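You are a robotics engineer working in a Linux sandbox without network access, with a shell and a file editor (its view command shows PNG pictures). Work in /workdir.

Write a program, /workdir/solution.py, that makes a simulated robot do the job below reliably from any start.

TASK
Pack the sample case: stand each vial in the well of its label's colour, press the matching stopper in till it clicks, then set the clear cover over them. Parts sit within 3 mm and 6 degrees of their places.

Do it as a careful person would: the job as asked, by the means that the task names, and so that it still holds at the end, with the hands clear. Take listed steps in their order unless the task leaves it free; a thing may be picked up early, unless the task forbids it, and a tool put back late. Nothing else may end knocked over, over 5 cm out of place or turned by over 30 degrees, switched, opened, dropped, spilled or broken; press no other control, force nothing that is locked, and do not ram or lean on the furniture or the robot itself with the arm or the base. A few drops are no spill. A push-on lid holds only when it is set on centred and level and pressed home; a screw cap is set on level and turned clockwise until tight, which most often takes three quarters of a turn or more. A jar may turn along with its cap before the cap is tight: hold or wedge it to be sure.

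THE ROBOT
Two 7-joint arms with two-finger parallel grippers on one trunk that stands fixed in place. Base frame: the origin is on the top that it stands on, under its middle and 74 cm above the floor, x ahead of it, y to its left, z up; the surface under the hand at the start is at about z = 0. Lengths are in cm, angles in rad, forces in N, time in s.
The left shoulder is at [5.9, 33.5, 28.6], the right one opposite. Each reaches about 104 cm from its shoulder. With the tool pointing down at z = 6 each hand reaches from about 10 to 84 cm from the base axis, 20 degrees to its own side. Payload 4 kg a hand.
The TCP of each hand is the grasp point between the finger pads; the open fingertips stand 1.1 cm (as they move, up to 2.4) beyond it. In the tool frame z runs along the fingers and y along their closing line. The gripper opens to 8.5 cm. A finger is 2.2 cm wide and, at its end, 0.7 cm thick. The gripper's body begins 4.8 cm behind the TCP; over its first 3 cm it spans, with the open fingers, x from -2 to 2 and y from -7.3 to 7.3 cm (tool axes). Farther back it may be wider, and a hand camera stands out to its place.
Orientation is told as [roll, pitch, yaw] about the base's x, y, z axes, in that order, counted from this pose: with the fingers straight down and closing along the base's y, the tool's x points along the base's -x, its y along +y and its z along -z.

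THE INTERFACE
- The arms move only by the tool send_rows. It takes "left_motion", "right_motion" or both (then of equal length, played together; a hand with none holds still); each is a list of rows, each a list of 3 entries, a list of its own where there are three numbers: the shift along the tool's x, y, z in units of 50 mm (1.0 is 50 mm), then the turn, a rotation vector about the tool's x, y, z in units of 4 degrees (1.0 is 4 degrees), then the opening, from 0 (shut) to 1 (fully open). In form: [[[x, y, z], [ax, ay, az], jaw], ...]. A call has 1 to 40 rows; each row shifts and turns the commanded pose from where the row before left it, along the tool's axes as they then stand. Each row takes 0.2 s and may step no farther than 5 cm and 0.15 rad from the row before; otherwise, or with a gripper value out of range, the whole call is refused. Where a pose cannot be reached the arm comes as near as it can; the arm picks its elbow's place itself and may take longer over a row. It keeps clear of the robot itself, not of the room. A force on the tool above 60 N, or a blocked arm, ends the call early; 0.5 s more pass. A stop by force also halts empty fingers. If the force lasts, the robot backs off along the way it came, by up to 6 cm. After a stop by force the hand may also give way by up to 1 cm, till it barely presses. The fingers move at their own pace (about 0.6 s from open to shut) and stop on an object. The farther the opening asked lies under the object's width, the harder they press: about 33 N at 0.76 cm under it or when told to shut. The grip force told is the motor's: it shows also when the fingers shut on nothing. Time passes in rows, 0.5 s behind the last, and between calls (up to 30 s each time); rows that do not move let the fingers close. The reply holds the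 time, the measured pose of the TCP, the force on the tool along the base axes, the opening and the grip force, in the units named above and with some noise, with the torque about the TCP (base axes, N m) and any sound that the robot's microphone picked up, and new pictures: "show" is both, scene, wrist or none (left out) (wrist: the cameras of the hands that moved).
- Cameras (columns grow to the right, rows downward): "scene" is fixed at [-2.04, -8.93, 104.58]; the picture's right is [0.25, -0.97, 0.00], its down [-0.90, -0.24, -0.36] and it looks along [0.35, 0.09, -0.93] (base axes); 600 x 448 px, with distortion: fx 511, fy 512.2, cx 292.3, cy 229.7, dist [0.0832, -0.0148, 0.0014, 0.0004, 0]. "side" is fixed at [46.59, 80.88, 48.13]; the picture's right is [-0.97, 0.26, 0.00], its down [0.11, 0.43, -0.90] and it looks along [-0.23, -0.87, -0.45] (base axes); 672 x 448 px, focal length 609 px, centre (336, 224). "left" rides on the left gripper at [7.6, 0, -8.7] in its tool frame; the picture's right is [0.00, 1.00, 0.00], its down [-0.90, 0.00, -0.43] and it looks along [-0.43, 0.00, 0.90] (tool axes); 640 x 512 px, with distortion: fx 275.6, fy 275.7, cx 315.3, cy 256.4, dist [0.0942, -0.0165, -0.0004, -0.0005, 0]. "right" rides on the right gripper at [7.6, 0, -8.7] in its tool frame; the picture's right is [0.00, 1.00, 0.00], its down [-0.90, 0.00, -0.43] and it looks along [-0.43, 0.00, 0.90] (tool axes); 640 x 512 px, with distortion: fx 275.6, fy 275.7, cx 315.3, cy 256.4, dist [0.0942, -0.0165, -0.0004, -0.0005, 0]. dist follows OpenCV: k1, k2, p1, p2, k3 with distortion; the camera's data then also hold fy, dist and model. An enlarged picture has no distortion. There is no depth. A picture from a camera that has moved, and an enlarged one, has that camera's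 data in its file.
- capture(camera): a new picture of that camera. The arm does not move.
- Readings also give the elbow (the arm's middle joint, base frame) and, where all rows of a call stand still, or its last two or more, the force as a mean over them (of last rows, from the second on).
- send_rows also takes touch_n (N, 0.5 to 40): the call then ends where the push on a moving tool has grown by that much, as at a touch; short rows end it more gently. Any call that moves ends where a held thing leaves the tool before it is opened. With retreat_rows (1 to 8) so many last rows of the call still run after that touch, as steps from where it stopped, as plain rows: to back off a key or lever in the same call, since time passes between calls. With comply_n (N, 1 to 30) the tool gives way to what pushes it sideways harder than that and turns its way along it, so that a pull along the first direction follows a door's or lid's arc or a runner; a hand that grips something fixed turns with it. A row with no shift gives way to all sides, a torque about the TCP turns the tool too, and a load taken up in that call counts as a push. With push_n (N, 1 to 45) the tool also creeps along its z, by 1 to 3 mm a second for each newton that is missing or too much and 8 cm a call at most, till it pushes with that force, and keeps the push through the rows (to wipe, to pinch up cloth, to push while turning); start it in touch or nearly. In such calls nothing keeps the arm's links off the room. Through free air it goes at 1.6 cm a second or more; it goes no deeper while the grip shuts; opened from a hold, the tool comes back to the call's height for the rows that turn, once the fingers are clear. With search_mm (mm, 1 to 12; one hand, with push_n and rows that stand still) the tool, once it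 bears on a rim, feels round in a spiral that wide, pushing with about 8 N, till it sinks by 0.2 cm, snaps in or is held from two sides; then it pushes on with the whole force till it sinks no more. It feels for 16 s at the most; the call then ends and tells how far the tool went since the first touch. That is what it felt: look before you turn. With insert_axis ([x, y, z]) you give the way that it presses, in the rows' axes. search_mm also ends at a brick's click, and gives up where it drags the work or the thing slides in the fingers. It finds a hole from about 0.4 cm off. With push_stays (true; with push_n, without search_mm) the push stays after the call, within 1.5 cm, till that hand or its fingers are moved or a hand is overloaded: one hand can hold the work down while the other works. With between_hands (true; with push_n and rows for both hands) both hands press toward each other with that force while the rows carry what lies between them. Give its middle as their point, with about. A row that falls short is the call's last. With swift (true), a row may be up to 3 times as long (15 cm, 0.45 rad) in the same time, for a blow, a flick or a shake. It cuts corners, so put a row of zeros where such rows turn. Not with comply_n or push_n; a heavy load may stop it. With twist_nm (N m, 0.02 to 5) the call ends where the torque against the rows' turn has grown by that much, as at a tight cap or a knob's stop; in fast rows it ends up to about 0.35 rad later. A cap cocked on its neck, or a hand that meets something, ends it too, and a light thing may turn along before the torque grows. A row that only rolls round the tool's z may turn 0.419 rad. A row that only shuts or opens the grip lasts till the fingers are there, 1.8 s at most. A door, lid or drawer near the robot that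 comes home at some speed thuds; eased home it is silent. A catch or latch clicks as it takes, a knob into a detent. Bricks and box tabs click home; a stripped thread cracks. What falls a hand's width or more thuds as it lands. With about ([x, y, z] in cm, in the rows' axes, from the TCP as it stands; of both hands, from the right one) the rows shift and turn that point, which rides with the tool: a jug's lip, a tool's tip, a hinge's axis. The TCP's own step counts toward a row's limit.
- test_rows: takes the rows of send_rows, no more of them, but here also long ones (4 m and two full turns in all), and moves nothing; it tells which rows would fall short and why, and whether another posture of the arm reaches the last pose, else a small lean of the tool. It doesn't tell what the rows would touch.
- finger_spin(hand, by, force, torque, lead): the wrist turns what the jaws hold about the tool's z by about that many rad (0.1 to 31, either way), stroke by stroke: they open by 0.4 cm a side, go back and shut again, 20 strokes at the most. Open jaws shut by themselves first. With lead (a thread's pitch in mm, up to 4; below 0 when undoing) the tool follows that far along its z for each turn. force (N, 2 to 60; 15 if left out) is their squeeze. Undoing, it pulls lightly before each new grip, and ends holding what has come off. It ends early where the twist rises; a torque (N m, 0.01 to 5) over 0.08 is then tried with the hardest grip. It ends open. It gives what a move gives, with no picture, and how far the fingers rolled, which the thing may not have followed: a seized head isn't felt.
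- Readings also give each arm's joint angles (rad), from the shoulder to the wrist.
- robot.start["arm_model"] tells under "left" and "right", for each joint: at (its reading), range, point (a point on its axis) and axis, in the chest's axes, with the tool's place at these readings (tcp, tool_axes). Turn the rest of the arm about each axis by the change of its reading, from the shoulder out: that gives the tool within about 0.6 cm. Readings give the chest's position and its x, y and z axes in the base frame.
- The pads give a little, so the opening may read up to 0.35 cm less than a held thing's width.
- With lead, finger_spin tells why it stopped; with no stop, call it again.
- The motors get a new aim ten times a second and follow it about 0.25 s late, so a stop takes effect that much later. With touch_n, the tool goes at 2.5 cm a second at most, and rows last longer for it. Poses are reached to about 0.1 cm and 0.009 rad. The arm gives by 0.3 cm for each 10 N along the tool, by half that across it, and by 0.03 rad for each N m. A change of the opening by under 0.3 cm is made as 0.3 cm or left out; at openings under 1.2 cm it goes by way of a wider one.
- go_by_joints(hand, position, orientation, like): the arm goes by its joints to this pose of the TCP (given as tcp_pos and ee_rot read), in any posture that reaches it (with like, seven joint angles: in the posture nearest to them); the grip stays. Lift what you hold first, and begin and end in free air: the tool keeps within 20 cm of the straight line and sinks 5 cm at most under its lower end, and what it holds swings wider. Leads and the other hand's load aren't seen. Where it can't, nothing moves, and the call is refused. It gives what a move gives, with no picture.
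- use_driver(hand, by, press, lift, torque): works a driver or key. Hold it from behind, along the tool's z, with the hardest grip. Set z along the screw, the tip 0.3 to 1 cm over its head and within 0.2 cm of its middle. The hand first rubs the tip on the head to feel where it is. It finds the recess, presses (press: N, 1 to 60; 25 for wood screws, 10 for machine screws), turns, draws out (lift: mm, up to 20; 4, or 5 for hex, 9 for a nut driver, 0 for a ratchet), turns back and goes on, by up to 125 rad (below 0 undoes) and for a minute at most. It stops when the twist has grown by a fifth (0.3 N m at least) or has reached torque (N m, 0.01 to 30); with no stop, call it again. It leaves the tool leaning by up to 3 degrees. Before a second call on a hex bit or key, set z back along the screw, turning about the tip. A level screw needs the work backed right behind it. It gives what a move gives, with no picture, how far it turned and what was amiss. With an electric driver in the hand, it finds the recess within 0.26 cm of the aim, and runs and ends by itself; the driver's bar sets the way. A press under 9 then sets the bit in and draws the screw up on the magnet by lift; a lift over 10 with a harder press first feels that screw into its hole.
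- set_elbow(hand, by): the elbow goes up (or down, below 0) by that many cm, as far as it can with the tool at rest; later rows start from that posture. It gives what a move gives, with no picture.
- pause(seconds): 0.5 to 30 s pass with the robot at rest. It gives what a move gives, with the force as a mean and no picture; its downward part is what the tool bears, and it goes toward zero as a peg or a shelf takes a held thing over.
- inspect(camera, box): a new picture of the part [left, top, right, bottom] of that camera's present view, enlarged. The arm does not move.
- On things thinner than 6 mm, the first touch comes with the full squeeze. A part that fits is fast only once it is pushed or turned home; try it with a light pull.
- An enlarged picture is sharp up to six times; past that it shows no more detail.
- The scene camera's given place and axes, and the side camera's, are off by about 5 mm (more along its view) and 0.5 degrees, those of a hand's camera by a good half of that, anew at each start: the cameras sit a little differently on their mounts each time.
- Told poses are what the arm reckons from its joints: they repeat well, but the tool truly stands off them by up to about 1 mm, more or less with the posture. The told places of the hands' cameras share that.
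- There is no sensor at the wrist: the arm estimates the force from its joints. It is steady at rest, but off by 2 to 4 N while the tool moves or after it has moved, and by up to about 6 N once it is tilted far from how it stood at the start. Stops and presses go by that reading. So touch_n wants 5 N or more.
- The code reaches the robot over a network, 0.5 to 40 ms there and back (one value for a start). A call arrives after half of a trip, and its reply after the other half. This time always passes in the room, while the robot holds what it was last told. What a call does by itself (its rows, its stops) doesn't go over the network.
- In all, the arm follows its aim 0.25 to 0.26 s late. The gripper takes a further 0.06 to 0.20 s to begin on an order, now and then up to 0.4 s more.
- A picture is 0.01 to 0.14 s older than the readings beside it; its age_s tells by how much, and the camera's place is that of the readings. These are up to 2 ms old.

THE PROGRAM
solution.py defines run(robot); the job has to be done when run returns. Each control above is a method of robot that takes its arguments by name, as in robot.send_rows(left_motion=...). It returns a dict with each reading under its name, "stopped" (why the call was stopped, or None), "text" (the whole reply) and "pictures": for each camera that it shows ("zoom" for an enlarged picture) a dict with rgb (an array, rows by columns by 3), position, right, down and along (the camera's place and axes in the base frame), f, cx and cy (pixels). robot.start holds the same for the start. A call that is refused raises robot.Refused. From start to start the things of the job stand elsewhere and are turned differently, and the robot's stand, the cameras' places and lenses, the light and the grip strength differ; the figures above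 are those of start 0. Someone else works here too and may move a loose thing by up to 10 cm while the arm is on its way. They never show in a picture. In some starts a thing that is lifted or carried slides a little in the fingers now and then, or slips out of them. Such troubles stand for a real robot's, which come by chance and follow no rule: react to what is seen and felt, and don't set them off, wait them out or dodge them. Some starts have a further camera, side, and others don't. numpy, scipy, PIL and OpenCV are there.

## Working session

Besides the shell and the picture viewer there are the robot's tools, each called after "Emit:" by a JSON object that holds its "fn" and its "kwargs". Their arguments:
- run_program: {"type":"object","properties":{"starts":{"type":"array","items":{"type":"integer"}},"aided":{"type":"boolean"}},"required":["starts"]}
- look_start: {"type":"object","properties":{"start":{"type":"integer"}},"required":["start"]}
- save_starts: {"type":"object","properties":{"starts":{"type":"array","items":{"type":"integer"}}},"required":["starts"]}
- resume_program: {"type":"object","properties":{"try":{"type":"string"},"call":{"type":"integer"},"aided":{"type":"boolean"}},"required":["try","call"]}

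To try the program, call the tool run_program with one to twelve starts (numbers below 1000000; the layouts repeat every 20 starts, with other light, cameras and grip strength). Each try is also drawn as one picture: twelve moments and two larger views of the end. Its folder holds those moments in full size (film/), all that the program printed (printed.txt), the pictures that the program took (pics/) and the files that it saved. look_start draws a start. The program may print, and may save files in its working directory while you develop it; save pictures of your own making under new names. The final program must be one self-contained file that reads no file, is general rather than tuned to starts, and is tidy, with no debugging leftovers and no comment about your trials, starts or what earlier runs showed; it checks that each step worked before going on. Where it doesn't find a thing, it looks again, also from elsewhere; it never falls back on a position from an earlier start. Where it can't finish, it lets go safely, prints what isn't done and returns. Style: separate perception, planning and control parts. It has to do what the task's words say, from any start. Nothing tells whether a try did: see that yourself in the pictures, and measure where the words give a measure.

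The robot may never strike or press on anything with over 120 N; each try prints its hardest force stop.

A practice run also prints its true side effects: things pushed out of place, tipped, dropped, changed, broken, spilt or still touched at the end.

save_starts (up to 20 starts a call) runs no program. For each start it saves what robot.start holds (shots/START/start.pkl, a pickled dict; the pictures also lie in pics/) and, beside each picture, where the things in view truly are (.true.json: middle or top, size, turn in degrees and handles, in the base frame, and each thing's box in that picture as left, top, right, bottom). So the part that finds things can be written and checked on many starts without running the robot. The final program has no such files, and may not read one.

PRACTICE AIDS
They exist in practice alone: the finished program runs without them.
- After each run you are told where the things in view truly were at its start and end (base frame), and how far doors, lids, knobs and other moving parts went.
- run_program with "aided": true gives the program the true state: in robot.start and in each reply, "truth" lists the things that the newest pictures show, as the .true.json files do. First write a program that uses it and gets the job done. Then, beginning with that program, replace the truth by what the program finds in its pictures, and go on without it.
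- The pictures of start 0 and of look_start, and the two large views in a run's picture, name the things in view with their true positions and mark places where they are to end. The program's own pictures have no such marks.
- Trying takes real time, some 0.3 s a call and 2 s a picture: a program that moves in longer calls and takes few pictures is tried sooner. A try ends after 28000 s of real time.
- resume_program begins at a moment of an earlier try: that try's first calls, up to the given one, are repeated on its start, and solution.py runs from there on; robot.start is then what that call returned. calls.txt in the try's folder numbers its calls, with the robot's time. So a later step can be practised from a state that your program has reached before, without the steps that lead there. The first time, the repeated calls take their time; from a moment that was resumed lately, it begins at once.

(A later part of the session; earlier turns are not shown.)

```bash
cd /workdir && cat dev/parts/50_task.py; cat dev/recorder.py
```

```text
# ======================================================================================
# The task: find everything, then pack the vials, the stoppers and the cover
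# ======================================================================================

HOME_SIDES = {"vial": "left", "stopper": "right", "cover": "right"}
TWISTS = (3.1, 1.5, 4.7)                                         # for looks at one place from three sides
FETCH_HOVERS = {"vial": 7.0, "stopper": 9.0, "cover": 4.5}       # above the grasp, for a first look
SEAT_HOVERS = {"vial": 6.3, "stopper": 2.4, "cover": 7.6}        # above the seat, for the last look
SEATED = 0.45                                                    # a part that stops higher than this is not in
ATTEMPTS = 9                                                     # at each part


def attempt(step, tries=3):
    """Carry out a step, starting it afresh after a setback."""
    for _ in range(tries - 1):
        try:
            return step()
        except Setback as setback:
            print(f"Trying again: {setback}.")
    return step()


class Scout:
    """Moves the cameras about and keeps the scene up to date."""

    def __init__(self, rig, scene, pilot):
        self.rig, self.scene, self.pilot = rig, scene, pilot
        self.lookouts = {arm: lookouts(arm.reach) for arm in rig.arms.values()}
        self.slants = {arm: np.float32([slants_in(scene.behind_stand(arm.foresee(pose))) for pose in poses])
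                       for arm, poses in self.lookouts.items()}

    def explore(self):
        self.scene.move_case(self.find_case())
        for side in ("right", "left"):
            arm = self.rig.arms[side]
            views = attempt(lambda: self.calibrate(arm))
            kinds = [kind for kind in KINDS if HOME_SIDES[kind] == side]
            self.survey(kinds, [arm] * 14, self.home(arm), 18.0, views, WALL_GAP)

    def home(self, arm):
        """The middle of the parts on this arm's side of the case."""
        return self.scene.case.p + (0.0, 28.0 * arm.sign, 0.0)

    def find_case(self):
        """Find the case roughly, in the scene camera or else from the hands."""
        def views():
            yield View(self.rig.robot.start["pictures"]["scene"]), 70
            for arm in self.rig.arms.values():
                self.pilot.park(arm)
            yield View(self.rig.robot.capture(camera="scene")["pictures"]["scene"]), 70
            for arm, twist in product(self.rig.arms.values(), TWISTS):
                yield self.pilot.look_at(arm, np.array([32.0, 0.0]), twist, 34), 40

        for view, reach in views():
            case, match = search_case(view, reach)
            if match > 0.6:
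                return case
        raise Setback("the case was not found")

    def calibrate(self, arm):
        """Learn the hand camera's mount and its white, and the wells' colours, from three looks at the case."""
        scene = self.scene
        twists = sorted((1.1, 2.6, 4.1) if arm.sign > 0 else (5.2, 3.7, 2.2), reverse=arm.twist > np.pi)
        views = [self.pilot.look_at(arm, scene.case.p, twist, height) for twist, height in zip(twists, (24, 30, 24))]
        cases = [search_case(view, 30, scene.case.yaw)[0] for view in views]
        scene.move_case(cases[-1])
        mount, case = calibrate(views, cases)
        for view in views:
            view.camera = view.camera @ mount
        white, wells = read_rings(views, case)
        print("calibration", arm.side, mount.p.round(2), case.p.round(2), round(case.yaw, 3), [round(float(view.match(*case_outline(case))), 2) for view in views], white, wells and list(map(int, wells.values())))  # dev
        if min(view.match(*case_outline(case)) for view in views) < 0.6 or wells is None:
            raise Setback("the views of the case disagree")
        arm.mount, arm.white, scene.wells = mount, white, wells
        note(arm.side, mount.p, mount.R, white)  # dev
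        scene.move_case(case)
        for view in views:
            view.white = white
        return views

    def sweep(self, arms, focus, spread, views=(), leads=list):
        """Yields these views, then one for each arm listed, from where most shows that is unseen round focus."""
        search = Search(focus, spread)

        def more_views():
            for arm in arms:
                order = np.argsort(-search.gains(self.slants[arm], leads()))
                with suppress(Setback):
                    yield self.pilot.look_from(arm, (self.lookouts[arm][index] for index in order))
                    print("  look", arm.side, arm.tool.p.round(), round(arm.twist, 1), round(tilt_of(arm.tool), 2), len(leads()))  # dev

        for view in chain(views, more_views()):
            search.note(view)
            self.scene.bare |= np.isfinite(slants_in(view)[:, 0]) & view.is_bare(TABLE * (1, 1, 0), 3.8)
            yield view

    def survey(self, kinds, arms, focus, spread, views=(), wall_gap=0.0):
        """Look about for standing parts till all of these kinds are found."""
        scene = self.scene
        survey = Survey([kind for kind in KINDS if scene.unfound(kind)])
        for view in self.sweep(arms, focus, spread, views, partial(survey.leads, kinds)):
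            survey.add(view.without(scene.case_solids()))
            for finding in survey.findings([(part.kind, part.frame) for part in scene.loose]):
                scene.add(Part(*finding), wall_gap)
                p = scene.loose[-1]; print("found", p.kind, p.frame.p.round(2), round(p.frame.yaw, 3), p.evidence and [(COLOURS[i], round(float(p.misfits[i]), 1)) for i in p.misfits.argsort()[:2]])  # dev
            if not any(map(scene.unfound, kinds)):
                return
            survey.keep_to([kind for kind in survey.kinds if scene.unfound(kind)])

    def arm_for(self, kind, place):
        home = self.rig.arms[HOME_SIDES[kind]]
        return home if place[1] * home.sign > -15 else self.rig.other(home)

    def seek(self, kind, near=None):
        """Look for one more part of this kind, in any posture: round a place, or else all over the table."""
        scene, home = self.scene, self.rig.arms[HOME_SIDES[kind]]
        if near is None:
            plan = [home] * 14 + [self.rig.other(home)] * 10, self.home(home), 35.0
        else:
            plan = [self.arm_for(kind, near)] * 7, near, 10.0
        if kind == "cover":
            return self.survey([kind], *plan)
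        scene.forget_unnamed(kind)
        missing, examined = scene.unfound(kind), []
        for view in self.sweep(*plan):
            for middle, misfits in islice(self.strays(view, kind, missing, examined), 3):
                examined.append(middle)
                self.examine(kind, middle, misfits)
                if len(scene.unfound(kind)) < len(missing):
                    return

    def strays(self, view, kind, colours, examined):
        """Yields the middle and the colour misfits of what may be a part of these colours that is not known yet."""
        for frame in search_bodies(view, kind, self.scene.floor):
            middle, misfits = frame.place(MIDDLES[kind] * UP), part_misfits(view, kind, frame)
            drum = frame.place(np.mean(DRUMS[kind][1:3]) * UP)
            known = any(in_line(view, drum, part.kind, part.frame) for part in self.scene.loose + self.scene.packed)
            if known or misfits is None or any(np.linalg.norm(middle - place) < 0.7 for place in examined):
                continue
            if min((misfits[COLOURS.index(colour)] for colour in colours), default=np.inf) < 2 * WRONG_COLOUR:
                print("  stray", middle.round(1), frame.axis.round(2), round(body_match(view, kind, frame), 2))  # dev
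                yield middle, misfits

    def examine(self, kind, middle, misfits):
        """Look closely at a place from three sides, and add the part that is there."""
        arm, space, views = self.arm_for(kind, middle), self.scene.space(), []

        def telling(pose):
            eye = pose.place(CAMERA_SEAT)
            fresh = all(unit(eye - middle) @ unit(view.camera.p - middle) < 0.93 for view in views)
            return fresh and space.in_sight(eye, middle) and arm.foresee(pose).sees(middle)

        nearby = sorted(self.lookouts[arm], key=lambda pose: np.linalg.norm(pose.place(CAMERA_SEAT) - middle))[:100]
        for twist in sorted((1.7, 3.1, 4.5), reverse=arm.twist > np.pi):
            with suppress(Setback):
                poses = filter(telling, chain(viewpoints(arm.reach, middle, twist, 22, slant=0.5), nearby))
                views.append(self.pilot.look_from(arm, poses, closely_at=middle))
        frame, support = best_posture(views, kind, middle) if views else (None, 0.0)
        print("  examine", len(views), views and (frame.place(MIDDLES[kind] * UP).round(2), frame.axis.round(2)), round(support, 1))  # dev
        if support > LEAST_SUPPORT:
            evidence = [misfits] + [m for m in (part_misfits(view, kind, frame) for view in views) if m is not None]
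            part = Part(kind, frame, evidence)
            part.frame = frame if part.fallen else about(kind, frame.place(MIDDLES[kind] * UP), UP)
            self.scene.add(part)
            print("found", kind, [(COLOURS[i], round(float(part.misfits[i]), 1)) for i in part.misfits.argsort()[:2]])  # dev

    @staticmethod
    def locate(part, views):
        """Find a loose part again, about where it was, in close views; the last of them is new."""
        view = views[-1]
        if part.fallen:
            frame = refine_body(views, part.kind, part.frame)
            print("  relocate", (frame.p - part.frame.p).round(2), frame.axis.round(2), round(body_match(view, part.kind, frame), 2))  # dev
            if body_match(view, part.kind, frame) < 0.35:
                raise Setback(f"the {part} is not where it was")
            part.frame = Frame(part.frame.p + frame.place(MIDDLES[part.kind] * UP)
                               - part.frame.place(MIDDLES[part.kind] * UP), part.frame.R)
            return
        match, foot = (search_standing(view, part.kind, part.frame.p, 1.0, least=0.35) or [(0.0, part.frame.p)])[0]
        shifted = np.linalg.norm(foot - part.frame.p) > 0.6
        if match < (0.6 if shifted else 0.35):
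            raise Setback(f"the {part} is not where it was")
        agreeing = [view] if shifted else views
        foot = refine_standing(agreeing, part.kind, foot)
        print("  locate", foot.round(2), round(match, 2), len(agreeing))  # dev
        part.frame = turn_cover(agreeing, foot) if part.kind == "cover" else Frame(foot)

    def track_case(self, arm, view):
        """Update the case's place from a view, or from higher up if need be; tells how far it had moved."""
        scene, before = self.scene, self.scene.case

        def candidates():
            yield refine_case(view, before, scene.contents())
            yield search_case(view, 30, before.yaw, scene.contents())
            for twist in TWISTS:
                yield search_case(self.pilot.look_at(arm, before.p, twist, 32), 30, before.yaw, scene.contents())

        for case, match in candidates():
            print("  case", case.p.round(2), round(case.yaw, 4), round(float(match), 2))  # dev
            if match > 0.33:
                scene.move_case(case)
                return np.abs(well_centres(case) - well_centres(before)).max()
        raise Setback("the case was not found")

    def sees_seated(self, arm, part):
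        """Whether the part shows in its seat, from where the hand is or from elsewhere."""
        def views():
            yield arm.look()
            for twist in TWISTS:
                yield self.pilot.look_at(arm, self.scene.case.p, twist, 26)

        for view in views():
            self.track_case(arm, view)
            seat = self.scene.seat(part).p
            found = search_standing(view, part.kind, seat, 0.5, least=0.3)
            print("  seated", found and (round(found[0][0], 2), (found[0][1] - seat).round(2)))  # dev
            if found and np.linalg.norm(found[0][1] - seat) < 0.5:
                return True
        return False


class Packer:
    """Fetches the parts and seats them."""

    def __init__(self, robot):
        self.rig = Rig(robot)
        self.arms = list(self.rig.arms.values())
        self.scene = Scene([arm.reach.shoulder for arm in self.arms], [arm.tool.p for arm in self.arms])
        self.pilot = Pilot(self.rig, self.scene)
        self.scout = Scout(self.rig, self.scene, self.pilot)

    # ---------------------------------------------------------------------------------- fetching

    def ways_to_take(self, part):
        """The grasps (cost, arm, pose) on a part, the best first. The other side's arm is asked only if need be."""
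        scene, home, ways = self.scene, self.rig.arms[HOME_SIDES[part.kind]], []
        for arm, surcharge in ((home, 0.0), (self.rig.other(home), 1.0)):
            if not ways or ways[0][0] > surcharge:
                ranked = rank_grasps(part, arm.reach, arm.twist, scene.space(but=part))
                ways = by_cost(ways + [(cost + surcharge + 2 * scene.times_tried(pose), arm, pose) for cost, pose in ranked])
        return ways

    def choose(self, kind):
        """The part to handle next and the ways to take it, or None.

        What has fallen is picked up soon, and what has landed on the case at once.
        """
        scene, choices = self.scene, []

        def delay(part):
            on_case = scene.floor(part.frame.p[None])[0] == CASE_SIZE[2]
            return 0.3 * scene.attempts[str(part)] - 4.5 * part.fallen - 10 * on_case

        for part in sorted(scene.named(kind), key=delay):
            if scene.ready_for(part) and scene.attempts[str(part)] < ATTEMPTS and (ways := self.ways_to_take(part)):
                choices.append((ways[0][0] + delay(part), part, ways))
                if choices[-1][0] < 1.0:
                    break
        return by_cost(choices)[0][1:] if choices else None

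    def approach(self, part, ways):
        """Bring a hand over the part; gives that arm and its grasp."""
        for arm in dict.fromkeys(arm for _, arm, _ in ways):
            arm.jaw = WORK_OPENING
            with suppress(Setback):
                poses = [pose for _, hand, pose in ways if hand is arm]
                return arm, self.pilot.travel(arm, poses, FETCH_HOVERS[part.kind])
        raise Setback(f"no hand gets to the {part}")

    def fetch(self, arm, part, grasp):
        """Take the part, looking at it from above and again from close by."""
        scene, views = self.scene, []
        scene.loose.remove(part)
        scene.grasps.append(grasp)
        arm.jaw = opening_for(part, grasp.yaw)
        for gap in (3.0 if part.fallen else HEIGHTS[part.kind] - GRIP_HEIGHTS[part.kind] + 1.7, 0.0):
            views.append(scene.behind_stand(arm.look()))
            yaw_before = part.frame.yaw
            self.scout.locate(part, views)
            turn = wrap(part.frame.yaw - yaw_before, np.pi) if part.kind == "cover" else 0.0
            grasp = grasp_pose(part, grasp.yaw + turn, round(tilt_of(grasp), 3))
            if arm.lower(raised(grasp, gap)) > (0.75 if part.fallen else 0.3):
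                raise Setback(f"the hand met something on the way down to the {part}")
        print("  grasp", arm.side, grasp.p.round(2), round(grasp.yaw, 2), round(tilt_of(grasp), 2), round(scene.space().clearance(grasp, hand_skin(WORK_OPENING)), 2), round(arm.tool.p[2] - grasp.p[2], 2))  # dev
        arm.set_jaw(0.0)
        if not (arm.holds_something if part.fallen else arm.grips(part.kind)):
            raise Setback(f"the fingers missed the {part}")
        arm.load, arm.grip = part, grip_between(arm.tool, part)
        if not part.fallen:
            self.measure_grip(arm)

    @staticmethod
    def measure_grip(arm, wide_view=None):
        """Update the grip from an enlarged view; with a wide view, look for a slide first."""
        kind, view = arm.load.kind, arm.look_at_fingers()
        fits = [refine_grip(view, arm.tool, kind, arm.grip)]
        if wide_view and fits[0][1] < 0.52:
            fits.append(refine_grip(view, arm.tool, kind, search_grip(wide_view, arm.tool, kind, arm.grip)))
        print("  grip", arm.opening, *[(np.append(g.place(GRIP_HEIGHTS[kind] * UP) - arm.grip.place(GRIP_HEIGHTS[kind] * UP), g.axis[0] - arm.grip.axis[0]).round(2), round(m, 2)) for g, m in fits])  # dev
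        grip, match = max(fits, key=lambda entry: entry[1])
        if match > 0.3:
            arm.grip = grip

    # ---------------------------------------------------------------------------------- seating

    def hover_over(self, arm, seat, height):
        ranked = rank_seatings(arm.load.kind, seat, arm.grip, self.scene.case, arm.reach, arm.twist, self.scene.space())
        return self.pilot.travel(arm, [pose for _, pose in ranked], height)

    def line_up(self, arm):
        """Bring the held part over its seat; gives the pose that seats it, as seen from there."""
        scene, part = self.scene, arm.load
        for _ in range(4):
            pose = self.hover_over(arm, scene.seat(part), SEAT_HOVERS[part.kind])
            if not arm.grips(part.kind):
                raise Setback(f"the {part} slipped out of the hand")
            view = arm.look()
            self.measure_grip(arm, view)
            if part.kind == "cover":
                before = arm.grip  # dev
                arm.grip = refine_cover_grip(view, arm.tool, arm.grip)
                print("  cover", round((before.inverse() @ arm.grip).yaw, 3))  # dev
            else:
                view = view.without(part_solids(part.kind, arm.tool @ arm.grip))
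            self.scout.track_case(arm, view)
            yaw = (pose @ arm.grip).yaw
            yaw += wrap(scene.case.yaw - yaw, np.pi) if part.kind == "cover" else 0.0
            pose = seating_pose(scene.seat(part), arm.grip, yaw)
            step = arm.tool.inverse() @ raised(pose, SEAT_HOVERS[part.kind])
            if np.linalg.norm(step.p) < 0.7 and Rotation.from_matrix(step.R).magnitude() < 0.08:
                return pose
        raise Setback(f"the {part} does not line up with its seat")

    def insert(self, arm):
        """Lower the held part into its seat, feeling for the way in if it lands on the rim."""
        part = arm.load
        for tries in range(4):
            pose = self.line_up(arm)
            height = arm.lower(raised(pose, -0.6)) - 0.6
            print("  touch", (arm.tool.p - pose.p).round(2), arm._reading("force"))  # dev
            rim = PLUG_HEIGHT if part.kind == "stopper" else CASE_SIZE[2] - CASE_LEDGE
            if SEATED < height < rim + SEATED and (tries > 0 or part.kind == "stopper"):
                part.clicked = arm.push(TOUCH, search_mm=4)
                height = arm.tool.p[2] - pose.p[2]
                print("  search", (arm.tool.p - pose.p).round(2), arm._reading("force"))  # dev
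            if not arm.grips(part.kind):
                raise Setback(f"the {part} slipped out of the hand")
            if abs(height) < SEATED + 0.1 * (height < 0):
                return
            arm.rise(SEAT_HOVERS[part.kind] - height)
        raise Setback(f"the {part} would not go in")

    def press(self, arm, part, forces):
        """Press ever harder till the part clicks."""
        for force in forces:
            if not part.clicked:
                part.clicked = arm.push(force)
                print("  push", force, arm.tool.p, arm._reading("force"))  # dev

    def press_from_above(self, arm, part):
        """Press a stopper that stands in its vial home with the shut fingertips; tells if they felt it there."""
        top = self.scene.seat(part).place((STOPPER_HEIGHT + 0.3) * UP)
        arm.set_jaw(0.0)
        ranked = rank_presses(top, arm.reach, arm.twist, self.scene.space())
        felt = arm.lower(raised(self.pilot.travel(arm, [pose for _, pose in ranked], 2.0), -1.1)) > 0.35
        if felt:
            self.press(arm, part, (26, 33, 40))
        if felt and not part.clicked:
            print(f"No click was heard from the {part}, though it was pressed hard.")
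        arm.rise(4.0)
        arm.release()
        return felt

    def seat(self, arm):
        """Set the held part into its seat and let go."""
        self.insert(arm)
        if arm.load.kind == "stopper":
            self.press(arm, arm.load, (20, 25))
        self.let_go(arm)

    def set_down(self, arm):
        """Put the held part on a free spot and as far upright as can be, the cover back where it stood."""
        scene, part = self.scene, arm.load
        if part.kind == "cover":
            poses = [seating_pose(part.frame, arm.grip, part.frame.yaw)]
        else:
            ranked = rank_restings(part, arm.grip, TABLE[scene.bare], arm.reach, arm.twist, scene.space())
            poses = [pose for _, pose in ranked]
        with suppress(NoWay):
            self.pilot.travel(arm, poses, 2.0)
        underside = part_skin(part.kind, arm.tool @ arm.grip)[:, 2].min()
        arm.lower(raised(arm.tool, -underside - 0.8))
        print("  set down", arm.tool.p.round(1), round(arm.tool.yaw, 2), round(tilt_of(arm.tool), 2), len(poses), round(part_skin(part.kind, arm.tool @ arm.grip)[:, 2].min(), 2), (arm.tool @ arm.grip).axis.round(2))  # dev
        self.let_go(arm)

    @staticmethod
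    def let_go(arm):
        arm.unload()
        arm.release()
        arm.rise(5.0)

    # ---------------------------------------------------------------------------------- checks and setbacks

    def is_packed(self, arm, part):
        """Whether a part that has left the hand is in its seat; a stopper is pressed home there if need be."""
        scene = self.scene
        if np.linalg.norm(part.frame.p - scene.seat(part).p) > 1.5:
            return False
        scene.packed.append(part)
        scene.move_case(scene.case)
        packed = attempt(lambda: self.scout.sees_seated(arm, part))
        if packed and part.kind == "stopper" and not part.clicked:
            packed = attempt(lambda: self.press_from_above(arm, part))
        if not packed:
            scene.packed.remove(part)
        return packed

    def clear_hands(self):
        """After a setback: empty hands, above all that stands about."""
        for arm in self.arms:
            if arm.load is not None and arm.holds_something:
                self.set_down(arm)
            arm.unload()
            if arm.jaw == 0:
                arm.release()
            arm.rise(CRUISE_FLOOR + FINGERTIP - arm.tool.p[2])

    # ---------------------------------------------------------------------------------- the whole job

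    def pack(self, kind):
        """Pack all parts of a kind that can be packed."""
        scene = self.scene
        while True:
            choice = self.choose(kind)
            if choice is None and scene.unfound(kind):
                self.scout.seek(kind)
                choice = self.choose(kind)
            if choice is None:
                return
            self.handle(*choice)

    def handle(self, part, ways):
        """Take a part and seat it, or turn it up if it has fallen; then see where it is."""
        scene, arm = self.scene, None
        print(part, self.rig.readings["clock"], round(ways[0][0], 2))  # dev
        scene.attempts[str(part)] += 1
        try:
            arm, grasp = self.approach(part, ways)
            self.fetch(arm, part, grasp)
            (self.set_down if part.fallen else self.seat)(arm)
        except Setback as setback:
            print(f"Setback: {setback}.")
            attempt(self.clear_hands)
        if part not in scene.loose and not self.is_packed(arm, part):
            self.scout.seek(part.kind, near=part.frame.p)

    def finish(self):
        """Move the hands clear, and tell what is not done."""
        for step in [self.clear_hands] + [partial(self.pilot.park, arm) for arm in self.arms]:
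            with suppress(Setback):
                attempt(step)
        undone = [f"{colour} {kind}" for kind in KINDS for colour in self.scene.wanted(kind)]
        print(f"Not done: {', '.join(undone)}." if undone else "Done: the case is packed and covered.")


def run(robot):
    packer = Packer(robot)
    try:
        packer.scout.explore()
        for kind in KINDS:
            packer.pack(kind)
    except Setback as setback:
        print(f"Giving up: {setback}.")
    packer.finish()


# ---- development recorder (not part of the final program)
import pickle as _pk, builtins as _bi, traceback as _tb, time as _time
_real_run = run
_F = None
_N = [0]
def print(*a, **k):
    _bi.print(f"[{_N[0]}]", *a, file=_F, flush=True)
    if a and any(w in str(a[0]) for w in ("Giving", "Not done", "Trying", "Done", "Setback", "No click")): _bi.print(f"[{_N[0]}]", *[str(x)[:110] for x in a])
def note(*a):
    with open('notes.pkl','ab') as f: _pk.dump((_N[0],)+a,f)
class _Rec:
    def __init__(s, robot):
        s._r = robot; s.start = robot.start; s.Refused = robot.Refused; s._f = open('rec.pkl', 'wb'); s._put('start', {}, robot.start)
    def _put(s, name, kw, r):
        if isinstance(r, dict):
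            r = dict(r); r['pictures'] = {c: {**p, 'rgb': cv2.imencode('.png', np.ascontiguousarray(p['rgb']), [cv2.IMWRITE_PNG_COMPRESSION, 1])[1]} for c, p in r.get('pictures', {}).items()}
        _pk.dump((name, kw, r), s._f); s._f.flush()
    def __getattr__(s, name):
        def call(**kw):
            _N[0] += 1
            try: r = getattr(s._r, name)(**kw)
            except s.Refused as e: s._put(name, kw, str(e)); print('REFUSED', name, e); raise
            s._put(name, kw, r)
            if r.get('stopped') and 'as much as was asked' not in r['stopped']: print('   stopped:', r['stopped'])
            if r.get('heard'): print('   heard:', r['heard'])
            return r
        return call
def run(robot):
    global _F
    _F = open('log.txt', 'w'); np.set_printoptions(suppress=True, linewidth=200); t = _time.time()
    try: _real_run(_Rec(robot))
    except Exception: _bi.print(_tb.format_exc()); _bi.print(_tb.format_exc(), file=_F)
    _bi.print('real', round(_time.time() - t), 'calls', _N[0]); _F.close()
def _snap(pk, tag, arm=None):
    P = lambda p: (p.kind, p.colour, p.frame.p, p.frame.R, p.evidence); sc = pk.scene
    note('snap', tag, dict(case=(sc.case.p, sc.case.R), wells=sc.wells, loose=[P(p) for p in sc.loose], packed=[P(p) for p in sc.packed], bare=sc.bare.copy(), bounds=sc.bounds,
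        arm=arm and (arm.side, P(arm.load), (arm.grip.p, arm.grip.R)), readings={k: v for k, v in pk.rig.readings.items() if k != 'pictures'}))
def _wrapm(name, f):
    o = getattr(Packer, name)
    def w(s, *a): f(s, *a); return o(s, *a)
    setattr(Packer, name, w)
_wrapm('choose', lambda s, k: _snap(s, 'choose')); _wrapm('set_down', lambda s, a: _snap(s, 'set_down', a))
```

Emit:
{"fn": "run_program", "kwargs": {"starts": [62,69,72,75,76,78], "aided": true}}

```text
start 62: the program ran to its end; ended at 454 s after 331 calls; force stops 0; side effects: none; picture: runs/016_start62/film.png
truly, at the start (base frame, cm): sample case middle [31.2, -4.1, 1.6], turned -61.0 degrees; black vial middle [45.0, 25.7, 3.2], turned -126.0 degrees; yellow vial middle [39.0, 25.2, 3.2], turned -27.0 degrees; green vial middle [37.2, 13.6, 3.2], turned -68.0 degrees; red vial middle [33.7, 32.1, 3.2], turned -100.0 degrees; purple vial middle [37.8, 18.8, 3.2], turned -41.0 degrees; orange vial middle [48.6, 21.2, 3.2], turned 102.0 degrees; white vial middle [47.7, 31.0, 3.2], turned 39.0 degrees; blue vial middle [32.8, 14.9, 3.2], turned -96.0 degrees; case cover middle [42.5, -32.5, 5.0], turned -90.0 degrees; black stopper middle [28.7, -37.2, 1.4], turned 77.0 degrees; yellow stopper middle [34.9, -43.8, 1.4], turned 178.0 degrees; green stopper middle [33.5, -21.0, 1.4], turned 11.0 degrees; red stopper middle [32.7, -29.7, 1.4], turned -90.0 degrees; purple stopper middle [17.3, -23.5, 1.0], turned 26.0 degrees; orange stopper middle [9.2, -40.7, 1.0], turned -111.0 degrees
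truly, at the end (base frame, cm): sample case middle [31.2, -4.1, 1.6], turned -61.0 degrees; black vial middle [30.0, 3.1, 4.0], turned 124.0 degrees; yellow vial middle [32.1, -0.9, 4.0], turned -127.0 degrees; green vial middle [34.4, -5.0, 4.0], turned -88.0 degrees; red vial middle [36.5, -9.1, 4.0], turned -150.0 degrees; purple vial middle [26.0, 0.8, 4.0], turned -111.0 degrees; orange vial middle [28.1, -3.2, 4.0], turned 122.0 degrees; white vial middle [30.4, -7.3, 4.0], turned 69.0 degrees; blue vial middle [32.5, -11.3, 4.0], turned -36.0 degrees; case cover middle [42.5, -32.5, 5.0], turned -90.0 degrees; black stopper middle [30.0, 3.1, 6.9], turned -33.0 degrees; yellow stopper middle [32.1, -0.9, 6.9], turned -111.0 degrees; green stopper middle [34.4, -5.0, 6.9], turned 31.0 degrees; red stopper middle [36.5, -9.1, 6.9], turned 0.0 degrees; purple stopper middle [26.0, 0.8, 6.9], turned 36.0 degrees; orange stopper middle [34.7, -39.9, 1.4], turned -169.0 degrees
[313] Setback: the right arm was stopped on its way.
[331] Setback: no hand gets to the orange stopper.
[331] Setback: no hand gets to the orange stopper.
[331] Setback: no hand gets to the orange stopper.
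[331] Setback: no hand gets to the orange stopper.
[331] Setback: no hand gets to the orange stopper.
[331] Setback: no hand gets to the orange stopper.
[331] Setback: no hand gets to the orange stopper.
[331] Setback: no hand gets to the orange stopper.
[331] Not done: orange stopper, clear cover.
real 790 calls 331

start 69: the program ran to its end; ended at 557 s after 381 calls; force stops 0; side effects: none; picture: runs/016_start69/film.png
truly, at the start (base frame, cm): sample case middle [32.3, -17.0, 1.6], turned 179.0 degrees; black vial middle [44.6, 7.4, 3.2], turned 68.0 degrees; yellow vial middle [37.9, 17.0, 3.2], turned -113.0 degrees; green vial middle [31.7, 3.2, 3.2], turned 179.0 degrees; red vial middle [29.8, 11.1, 3.2], turned -152.0 degrees; purple vial middle [27.3, -1.4, 3.2], turned 33.0 degrees; orange vial middle [45.5, 15.4, 3.2], turned 7.0 degrees; white vial middle [45.6, 20.0, 3.2], turned -9.0 degrees; blue vial middle [35.9, 12.7, 3.2], turned -2.0 degrees; case cover middle [40.9, -48.2, 5.0], turned -89.0 degrees; black stopper middle [7.0, -54.4, 1.0], turned -61.0 degrees; yellow stopper middle [32.3, -57.0, 1.4], turned -73.0 degrees; green stopper middle [30.3, -36.6, 1.4], turned -177.0 degrees; red stopper middle [31.1, -45.5, 1.4], turned -89.0 degrees; purple stopper middle [23.6, -57.7, 1.4], turned 69.0 degrees; orange stopper middle [3.2, -43.3, 1.0], turned -23.0 degrees
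truly, at the end (base frame, cm): sample case middle [32.3, -17.0, 1.6], turned 179.0 degrees; black vial middle [39.2, -19.4, 4.0], turned -91.0 degrees; yellow vial middle [34.6, -19.3, 4.0], turned -143.0 degrees; green vial middle [29.9, -19.2, 4.0], turned -82.0 degrees; red vial middle [25.4, -19.1, 4.0], turned -42.0 degrees; purple vial middle [39.3, -14.8, 4.0], turned -127.0 degrees; orange vial middle [34.6, -14.7, 4.0], turned -73.0 degrees; white vial middle [30.0, -14.6, 4.0], turned 20.0 degrees; blue vial middle [25.5, -14.5, 4.0], turned -62.0 degrees; case cover middle [32.3, -17.0, 5.8], turned -1.0 degrees; black stopper middle [39.2, -19.4, 6.9], turned -171.0 degrees; yellow stopper middle [34.6, -19.3, 6.9], turned -24.0 degrees; green stopper middle [29.9, -19.2, 6.9], turned -87.0 degrees; red stopper middle [25.4, -19.1, 6.9], turned 92.0 degrees; purple stopper middle [39.3, -14.8, 6.9], turned 79.0 degrees; orange stopper middle [34.6, -14.7, 6.9], turned -132.0 degrees
[286] Setback: the left arm found no way.
[381] Done: the case is packed and covered.
real 952 calls 381

start 72: the program ran to its end; ended at 502 s after 351 calls; force stops 0; side effects: none; picture: runs/016_start72/film.png
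truly, at the start (base frame, cm): sample case middle [27.7, -9.8, 1.6], turned 40.0 degrees; black vial middle [35.0, 25.4, 3.2], turned -62.0 degrees; yellow vial middle [41.4, 7.6, 3.2], turned -90.0 degrees; green vial middle [42.0, 17.1, 3.2], turned -92.0 degrees; red vial middle [39.9, 26.7, 3.2], turned 27.0 degrees; purple vial middle [27.6, 12.4, 3.2], turned 140.0 degrees; orange vial middle [36.3, 18.7, 3.2], turned -165.0 degrees; white vial middle [30.1, 17.5, 3.2], turned -1.0 degrees; blue vial middle [38.8, 12.0, 3.2], turned 175.0 degrees; case cover middle [44.2, -41.5, 5.0], turned -100.0 degrees; black stopper middle [14.6, -34.2, 1.0], turned -111.0 degrees; yellow stopper middle [33.1, -48.0, 1.4], turned -100.0 degrees; green stopper middle [40.5, -25.7, 1.0], turned 125.0 degrees; red stopper middle [35.1, -37.0, 1.4], turned -100.0 degrees; purple stopper middle [7.0, -43.4, 1.0], turned 60.0 degrees; orange stopper middle [15.5, -48.8, 1.0], turned 133.0 degrees
truly, at the end (base frame, cm): sample case middle [27.7, -9.7, 1.6], turned 40.0 degrees; black vial middle [20.9, -12.6, 4.0], turned -52.0 degrees; yellow vial middle [24.5, -9.5, 4.0], turned -109.0 degrees; green vial middle [28.0, -6.4, 4.0], turned 168.0 degrees; red vial middle [31.5, -3.5, 4.0], turned -112.0 degrees; purple vial middle [24.0, -16.0, 4.0], turned -70.0 degrees; orange vial middle [27.5, -12.9, 4.0], turned 165.0 degrees; white vial middle [31.0, -9.9, 4.0], turned -31.0 degrees; blue vial middle [34.4, -6.9, 4.0], turned 24.0 degrees; case cover middle [27.8, -9.7, 5.8], turned -140.0 degrees; black stopper middle [20.9, -12.6, 6.9], turned -102.0 degrees; yellow stopper middle [24.5, -9.5, 6.9], turned -51.0 degrees; green stopper middle [28.0, -6.4, 6.9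], turned 155.0 degrees; red stopper middle [31.5, -3.5, 6.9], turned 170.0 degrees; purple stopper middle [24.0, -16.0, 6.9], turned 100.0 degrees; orange stopper middle [27.5, -12.9, 6.9], turned -137.0 degrees
[351] Done: the case is packed and covered.
real 898 calls 351

start 75: the program ran to its end; ended at 496 s after 356 calls; force stops 0; side effects: none; picture: runs/016_start75/film.png
truly, at the start (base frame, cm): sample case middle [22.8, 6.5, 1.6], turned 149.0 degrees; black vial middle [34.5, 23.7, 3.2], turned 100.0 degrees; yellow vial middle [29.2, 22.5, 3.2], turned 51.0 degrees; green vial middle [39.9, 44.1, 3.2], turned 164.0 degrees; red vial middle [25.2, 34.3, 3.2], turned -32.0 degrees; purple vial middle [33.7, 40.5, 3.2], turned 105.0 degrees; orange vial middle [39.0, 33.0, 3.2], turned 54.0 degrees; white vial middle [39.3, 22.8, 3.2], turned 129.0 degrees; blue vial middle [30.3, 30.3, 3.2], turned 78.0 degrees; case cover middle [32.5, -22.5, 5.0], turned -90.0 degrees; black stopper middle [2.8, -11.0, 1.0], turned -49.0 degrees; yellow stopper middle [22.7, -30.9, 1.4], turned -90.0 degrees; green stopper middle [41.6, -15.6, 1.0], turned -10.0 degrees; red stopper middle [22.7, -19.7, 1.4], turned -90.0 degrees; purple stopper middle [13.9, -25.9, 1.4], turned 155.0 degrees; orange stopper middle [5.7, -24.3, 1.0], turned -36.0 degrees
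truly, at the end (base frame, cm): sample case middle [22.8, 6.5, 1.6], turned 149.0 degrees; black vial middle [27.6, 1.0, 4.0], turned 70.0 degrees; yellow vial middle [23.6, 3.3, 4.0], turned 21.0 degrees; green vial middle [19.7, 5.8, 4.0], turned 154.0 degrees; red vial middle [15.8, 8.1, 4.0], turned -11.0 degrees; purple vial middle [30.0, 4.9, 4.0], turned -135.0 degrees; orange vial middle [26.0, 7.4, 4.0], turned 33.0 degrees; white vial middle [22.1, 9.7, 4.0], turned 39.0 degrees; blue vial middle [18.1, 12.1, 4.0], turned 99.0 degrees; case cover middle [22.9, 6.5, 5.8], turned -31.0 degrees; black stopper middle [27.6, 1.0, 6.9], turned -149.0 degrees; yellow stopper middle [23.6, 3.3, 6.9], turned -109.0 degrees; green stopper middle [19.7, 5.8, 6.9], turned 29.0 degrees; red stopper middle [15.8, 8.1, 6.9], turned 11.0 degrees; purple stopper middle [30.0, 4.9, 6.9], turned -45.0 degrees; orange stopper middle [26.0, 7.4, 6.9], turned -96.0 degrees
[356] Done: the case is packed and covered.
real 902 calls 356

start 76: the program ran to its end; ended at 561 s after 387 calls; force stops 0; side effects: none; picture: runs/016_start76/film.png
truly, at the start (base frame, cm): sample case middle [23.7, 6.3, 1.6], turned 172.0 degrees; black vial middle [35.9, 32.7, 3.2], turned 3.0 degrees; yellow vial middle [43.2, 29.8, 3.2], turned -123.0 degrees; green vial middle [43.6, 24.2, 3.2], turned -134.0 degrees; red vial middle [27.8, 38.6, 3.2], turned 50.0 degrees; purple vial middle [42.9, 42.8, 3.2], turned -23.0 degrees; orange vial middle [43.1, 38.5, 3.2], turned -10.0 degrees; white vial middle [32.4, 21.1, 3.2], turned -141.0 degrees; blue vial middle [33.5, 27.3, 3.2], turned 135.0 degrees; case cover middle [40.7, -24.8, 5.0], turned -83.0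 degrees; black stopper middle [24.4, -35.1, 1.4], turned 129.0 degrees; yellow stopper middle [30.4, -23.8, 1.4], turned -160.0 degrees; green stopper middle [30.0, -16.2, 1.4], turned -4.0 degrees; red stopper middle [36.9, -10.5, 1.0], turned -170.0 degrees; purple stopper middle [11.7, -26.2, 1.0], turned 98.0 degrees; orange stopper middle [13.5, -16.1, 1.0], turned -57.0 degrees
truly, at the end (base frame, cm): sample case middle [23.8, 6.4, 1.6], turned 172.0 degrees; black vial middle [30.3, 3.2, 4.0], turned 172.0 degrees; yellow vial middle [25.8, 3.8, 4.0], turned 147.0 degrees; green vial middle [21.2, 4.4, 4.0], turned -74.0 degrees; red vial middle [16.6, 5.2, 4.0], turned -10.0 degrees; purple vial middle [30.9, 7.6, 4.0], turned -134.0 degrees; orange vial middle [26.4, 8.3, 4.0], turned -173.0 degrees; white vial middle [21.8, 9.0, 4.0], turned -111.0 degrees; blue vial middle [17.3, 9.6, 4.0], turned 122.0 degrees; case cover middle [23.8, 6.4, 5.8], turned -8.0 degrees; black stopper middle [30.3, 3.2, 6.9], turned -31.0 degrees; yellow stopper middle [25.8, 3.8, 6.9], turned -14.0 degrees; green stopper middle [21.2, 4.4, 6.9], turned 16.0 degrees; red stopper middle [16.6, 5.2, 6.9], turned 121.0 degrees; purple stopper middle [30.9, 7.6, 6.9], turned -84.0 degrees; orange stopper middle [26.4, 8.3, 6.9], turned -78.0 degrees
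[271] Setback: the yellow stopper is not where it was.
[387] Done: the case is packed and covered.
real 1012 calls 387

start 78: the program ran to its end; ended at 662 s after 429 calls; force stops 0; side effects: none; picture: runs/016_start78/film.png
truly, at the start (base frame, cm): sample case middle [33.0, -10.4, 1.6], turned 151.0 degrees; black vial middle [28.6, 28.7, 3.2], turned -85.0 degrees; yellow vial middle [40.0, 7.3, 3.2], turned -29.0 degrees; green vial middle [30.7, 5.5, 3.2], turned -100.0 degrees; red vial middle [31.9, 19.6, 3.2], turned 165.0 degrees; purple vial middle [43.2, 19.3, 3.2], turned -176.0 degrees; orange vial middle [37.9, 24.9, 3.2], turned -155.0 degrees; white vial middle [33.7, 12.5, 3.2], turned -74.0 degrees; blue vial middle [45.7, 27.5, 3.2], turned 16.0 degrees; case cover middle [38.1, -37.3, 5.0], turned -91.0 degrees; yellow stopper middle [28.1, -45.5, 1.4], turned -91.0 degrees; green stopper middle [28.4, -28.7, 1.4], turned -91.0 degrees; red stopper middle [29.2, -39.8, 1.4], turned 28.0 degrees; purple stopper middle [19.9, -28.1, 1.4], turned -2.0 degrees; orange stopper middle [20.9, -36.8, 1.4], turned -65.0 degrees; white stopper middle [7.6, -24.1, 1.0], turned 5.0 degrees
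truly, at the end (base frame, cm): sample case middle [33.0, -10.4, 1.6], turned 151.0 degrees; black vial middle [37.8, -15.8, 4.0], turned 116.0 degrees; yellow vial middle [33.9, -13.5, 4.0], turned -50.0 degrees; green vial middle [29.8, -11.4, 4.0], turned -71.0 degrees; red vial middle [25.9, -9.1, 4.0], turned -104.0 degrees; purple vial middle [40.2, -11.8, 4.0], turned 35.0 degrees; orange vial middle [36.1, -9.5, 4.0], turned 115.0 degrees; white vial middle [32.1, -7.3, 4.0], turned -146.0 degrees; blue vial middle [28.1, -5.0, 4.0], turned 36.0 degrees; case cover middle [33.0, -10.5, 5.8], turned -29.0 degrees; black stopper middle [37.8, -15.8, 6.9], turned 165.0 degrees; yellow stopper middle [33.9, -13.5, 6.9], turned 136.0 degrees; green stopper middle [29.8, -11.4, 6.9], turned -81.0 degrees; red stopper middle [25.9, -9.1, 6.9], turned 42.0 degrees; purple stopper middle [40.2, -11.8, 6.9], turned -122.0 degrees; orange stopper middle [36.1, -9.5, 6.9], turned -24.0 degrees
[237] Setback: the left arm found no way.
[371] Setback: the left arm found no way.
[429] Done: the case is packed and covered.
real 1168 calls 429
```

```bash
cd /workdir; cat dev/story.sh; echo; tail -n 45 runs/016_start62/log.txt | cut -c1-220; echo ------; grep -n -B12 -A22 "found no way" runs/016_start69/log.txt | cut -c1-220
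```

```text
#!/bin/bash
# story.sh RUN FROM TO
cd /workdir
awk -F'[][]' -v a=$2 -v b=$3 '$2>=a && $2<=b' runs/$1/log.txt | grep -v -E "elbow|  -> | locate|case \[|seated \(|push|heard|touch \[.{0,14}-?0\.[0-2]|grip |look |found|practice drop" | sed -e 's/array//g; s/  */ /g' | cut -c1-130

[283]   case [31.28 -4.17  0.  ] -1.0779 0.82
[283]   seated (0.72, array([ 0.01, -0.1 ,  0.03]))
[283] white stopper 385.4 2.76
[286]   locate [  8.49 -23.84   0.07] 0.89 1
[288]   locate [  8.46 -23.84  -0.  ] 0.7 2
[289]   grasp left [  8.98 -23.54   3.61] -2.62 -0.3 0.83 0.05
[291]   grip 2.51 (array([-0.03, -0.02,  0.  , -0.  ]), 0.58)
[295]   grip 2.51 (array([-0.05, -0.03,  0.04,  0.  ]), 0.6)
[295]   case [31.17 -4.22  0.  ] -1.0765 0.73
[296]   touch [-0.04 -0.07  0.11] [1.6, 1.1, 0.7]
[297]   push 20 [30.61 -6.81  9.61] [-0.1, 3.1, 20.0]
[298]    heard: snap
[298]   push 25 [30.57 -6.8   9.54] [-1.3, 4.0, 24.8]
[301]   case [31.19 -4.22  0.  ] -1.0744 0.74
[301]   seated (0.77, array([ 0.07, -0.  ,  0.04]))
[301] orange stopper 408.1 3.81
[306]   locate [  9.27 -40.83   0.09] 0.83 1
[308]   locate [  9.24 -40.78   0.02] 0.73 2
[309]   grasp right [ 10.12 -41.52   3.47] 2.44 -0.6 1.13 -0.08
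[311]   grip 2.55 (array([-0.05,  0.01,  0.03,  0.  ]), 0.76)
[313]    stopped: stopped in row 18 (right hand): the held thing left the tool; the commanded pose is now the measured one
[313]    heard: thud
[313] Setback: the right arm was stopped on its way.
[317]   stray [ 34.7 -40.    1.2] [-0.03 -0.08 -1.  ] 0.77
[325]   unwind right [0.239, 0.269, 0.712, 2.11, -0.232, 0.84, -0.468] [-0.34  0.24  0.    2.09  0.    0.82 -0.74] [ 36.84 -43.89  16.99]
[326]      -> right [-0.325, 0.236, 0.014, 2.091, 0.002, 0.815, -0.74] [15.1, -36.61, 69.49] [ 36.86 -43.86  16.98]
[329]   examine 3 (array([ 34.71, -39.96,   1.37]), array([ 0.06,  0.01, -1.  ])) 9.6
[329] found stopper [('orange', 0.4), ('red', 11.4)]
[329] orange stopper 449.3 7.11
[331] Setback: no hand gets to the orange stopper.
[331] orange stopper 454.0 7.11
[331] Setback: no hand gets to the orange stopper.
[331] orange stopper 454.0 7.11
[331] Setback: no hand gets to the orange stopper.
[331] orange stopper 454.0 7.11
[331] Setback: no hand gets to the orange stopper.
[331] orange stopper 454.0 7.11
[331] Setback: no hand gets to the orange stopper.
[331] orange stopper 454.0 7.11
[331] Setback: no hand gets to the orange stopper.
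[331] orange stopper 454.0 7.11
[331] Setback: no hand gets to the orange stopper.
[331] orange stopper 454.0 7.11
[331] Setback: no hand gets to the orange stopper.
[331] Not done: orange stopper, clear cover.
------
170-[271]   grip 2.53 (array([ 0.03,  0.08,  0.02, -0.  ]), 0.78)
171-[271]   case [ 32.34 -17.     0.  ] -0.0177 0.89
172-[272]   touch [0.05 0.01 0.09] [0.9, -0.2, 1.3]
173-[273]    heard: snap
174-[273]   push 20 [ 39.02 -19.1    9.45] [-1.4, -1.4, 18.7]
175-[276]   case [ 32.35 -17.01   0.  ] -0.0172 0.87
176-[276]   seated (0.74, array([ 0.1 ,  0.02, -0.04]))
177-[276] white stopper 383.9 1.75
178-[281]   locate [ 19.94 -35.27   0.13] 0.94 1
179-[283]   locate [ 19.93 -35.32   0.2 ] 0.91 2
180-[284]   grasp left [ 19.88 -35.02   3.6 ] 1.75 0.15 0.99 -0.02
181-[286]   grip 2.53 (array([-0.07, -0.02,  0.14, -0.  ]), 0.8)
182:[286] Setback: the left arm found no way.
183-[287]   set down [ 19.8 -35.1   3.6] 1.75 0.15 24 0.05 [-0.  0.  1.]
184-[295]   stray [ 19.9 -35.4   1.2] [0.06 0.03 1.  ] 0.85
185-[304]   examine 3 (array([ 19.91, -35.31,   1.11]), array([ 0.01, -0.01,  1.  ])) 8.2
186-[304] found stopper [('white', 0.0), ('red', 30.0)]
187-[304] white stopper 438.5 1.82
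188-[309]   locate [ 19.88 -35.33   0.15] 0.94 1
189-[311]   locate [ 19.87 -35.38   0.21] 0.86 2
190-[312]   grasp left [ 19.97 -35.09   3.6 ] 1.22 0.15 1.63 0.05
191-[314]   grip 2.55 (array([-0.07,  0.  ,  0.17,  0.  ]), 0.8)
192-[318]   grip 2.55 (array([-0.04,  0.01,  0.04,  0.  ]), 0.74)
193-[318]   case [ 32.33 -16.97   0.  ] -0.0225 0.83
194-[319]   touch [ 0.02 -0.03  0.1 ] [-0.1, 1.0, 1.4]
195-[320]   push 20 [ 30.04 -14.62   9.62] [-0.9, 4.1, 19.9]
196-[321]    heard: snap
197-[321]   push 25 [ 30.07 -14.65   9.51] [-1.1, 6.0, 24.9]
198-[324]   case [ 32.33 -17.     0.  ] -0.0218 0.85
199-[324]   seated (0.8, array([-0.03,  0.02,  0.04]))
200-[324] red stopper 470.0 2.72
201-[329]   locate [ 31.23 -45.51   0.37] 0.85 1
202-[331]   locate [ 31.24 -45.49   0.37] 0.81 2
203-[332]   grasp right [ 30.77 -45.88   3.67] 0.7 -0.3 0.6 0.04
204-[334]   grip 2.53 (array([ 0.02, -0.04, -0.05,  0.  ]), 0.78)
```

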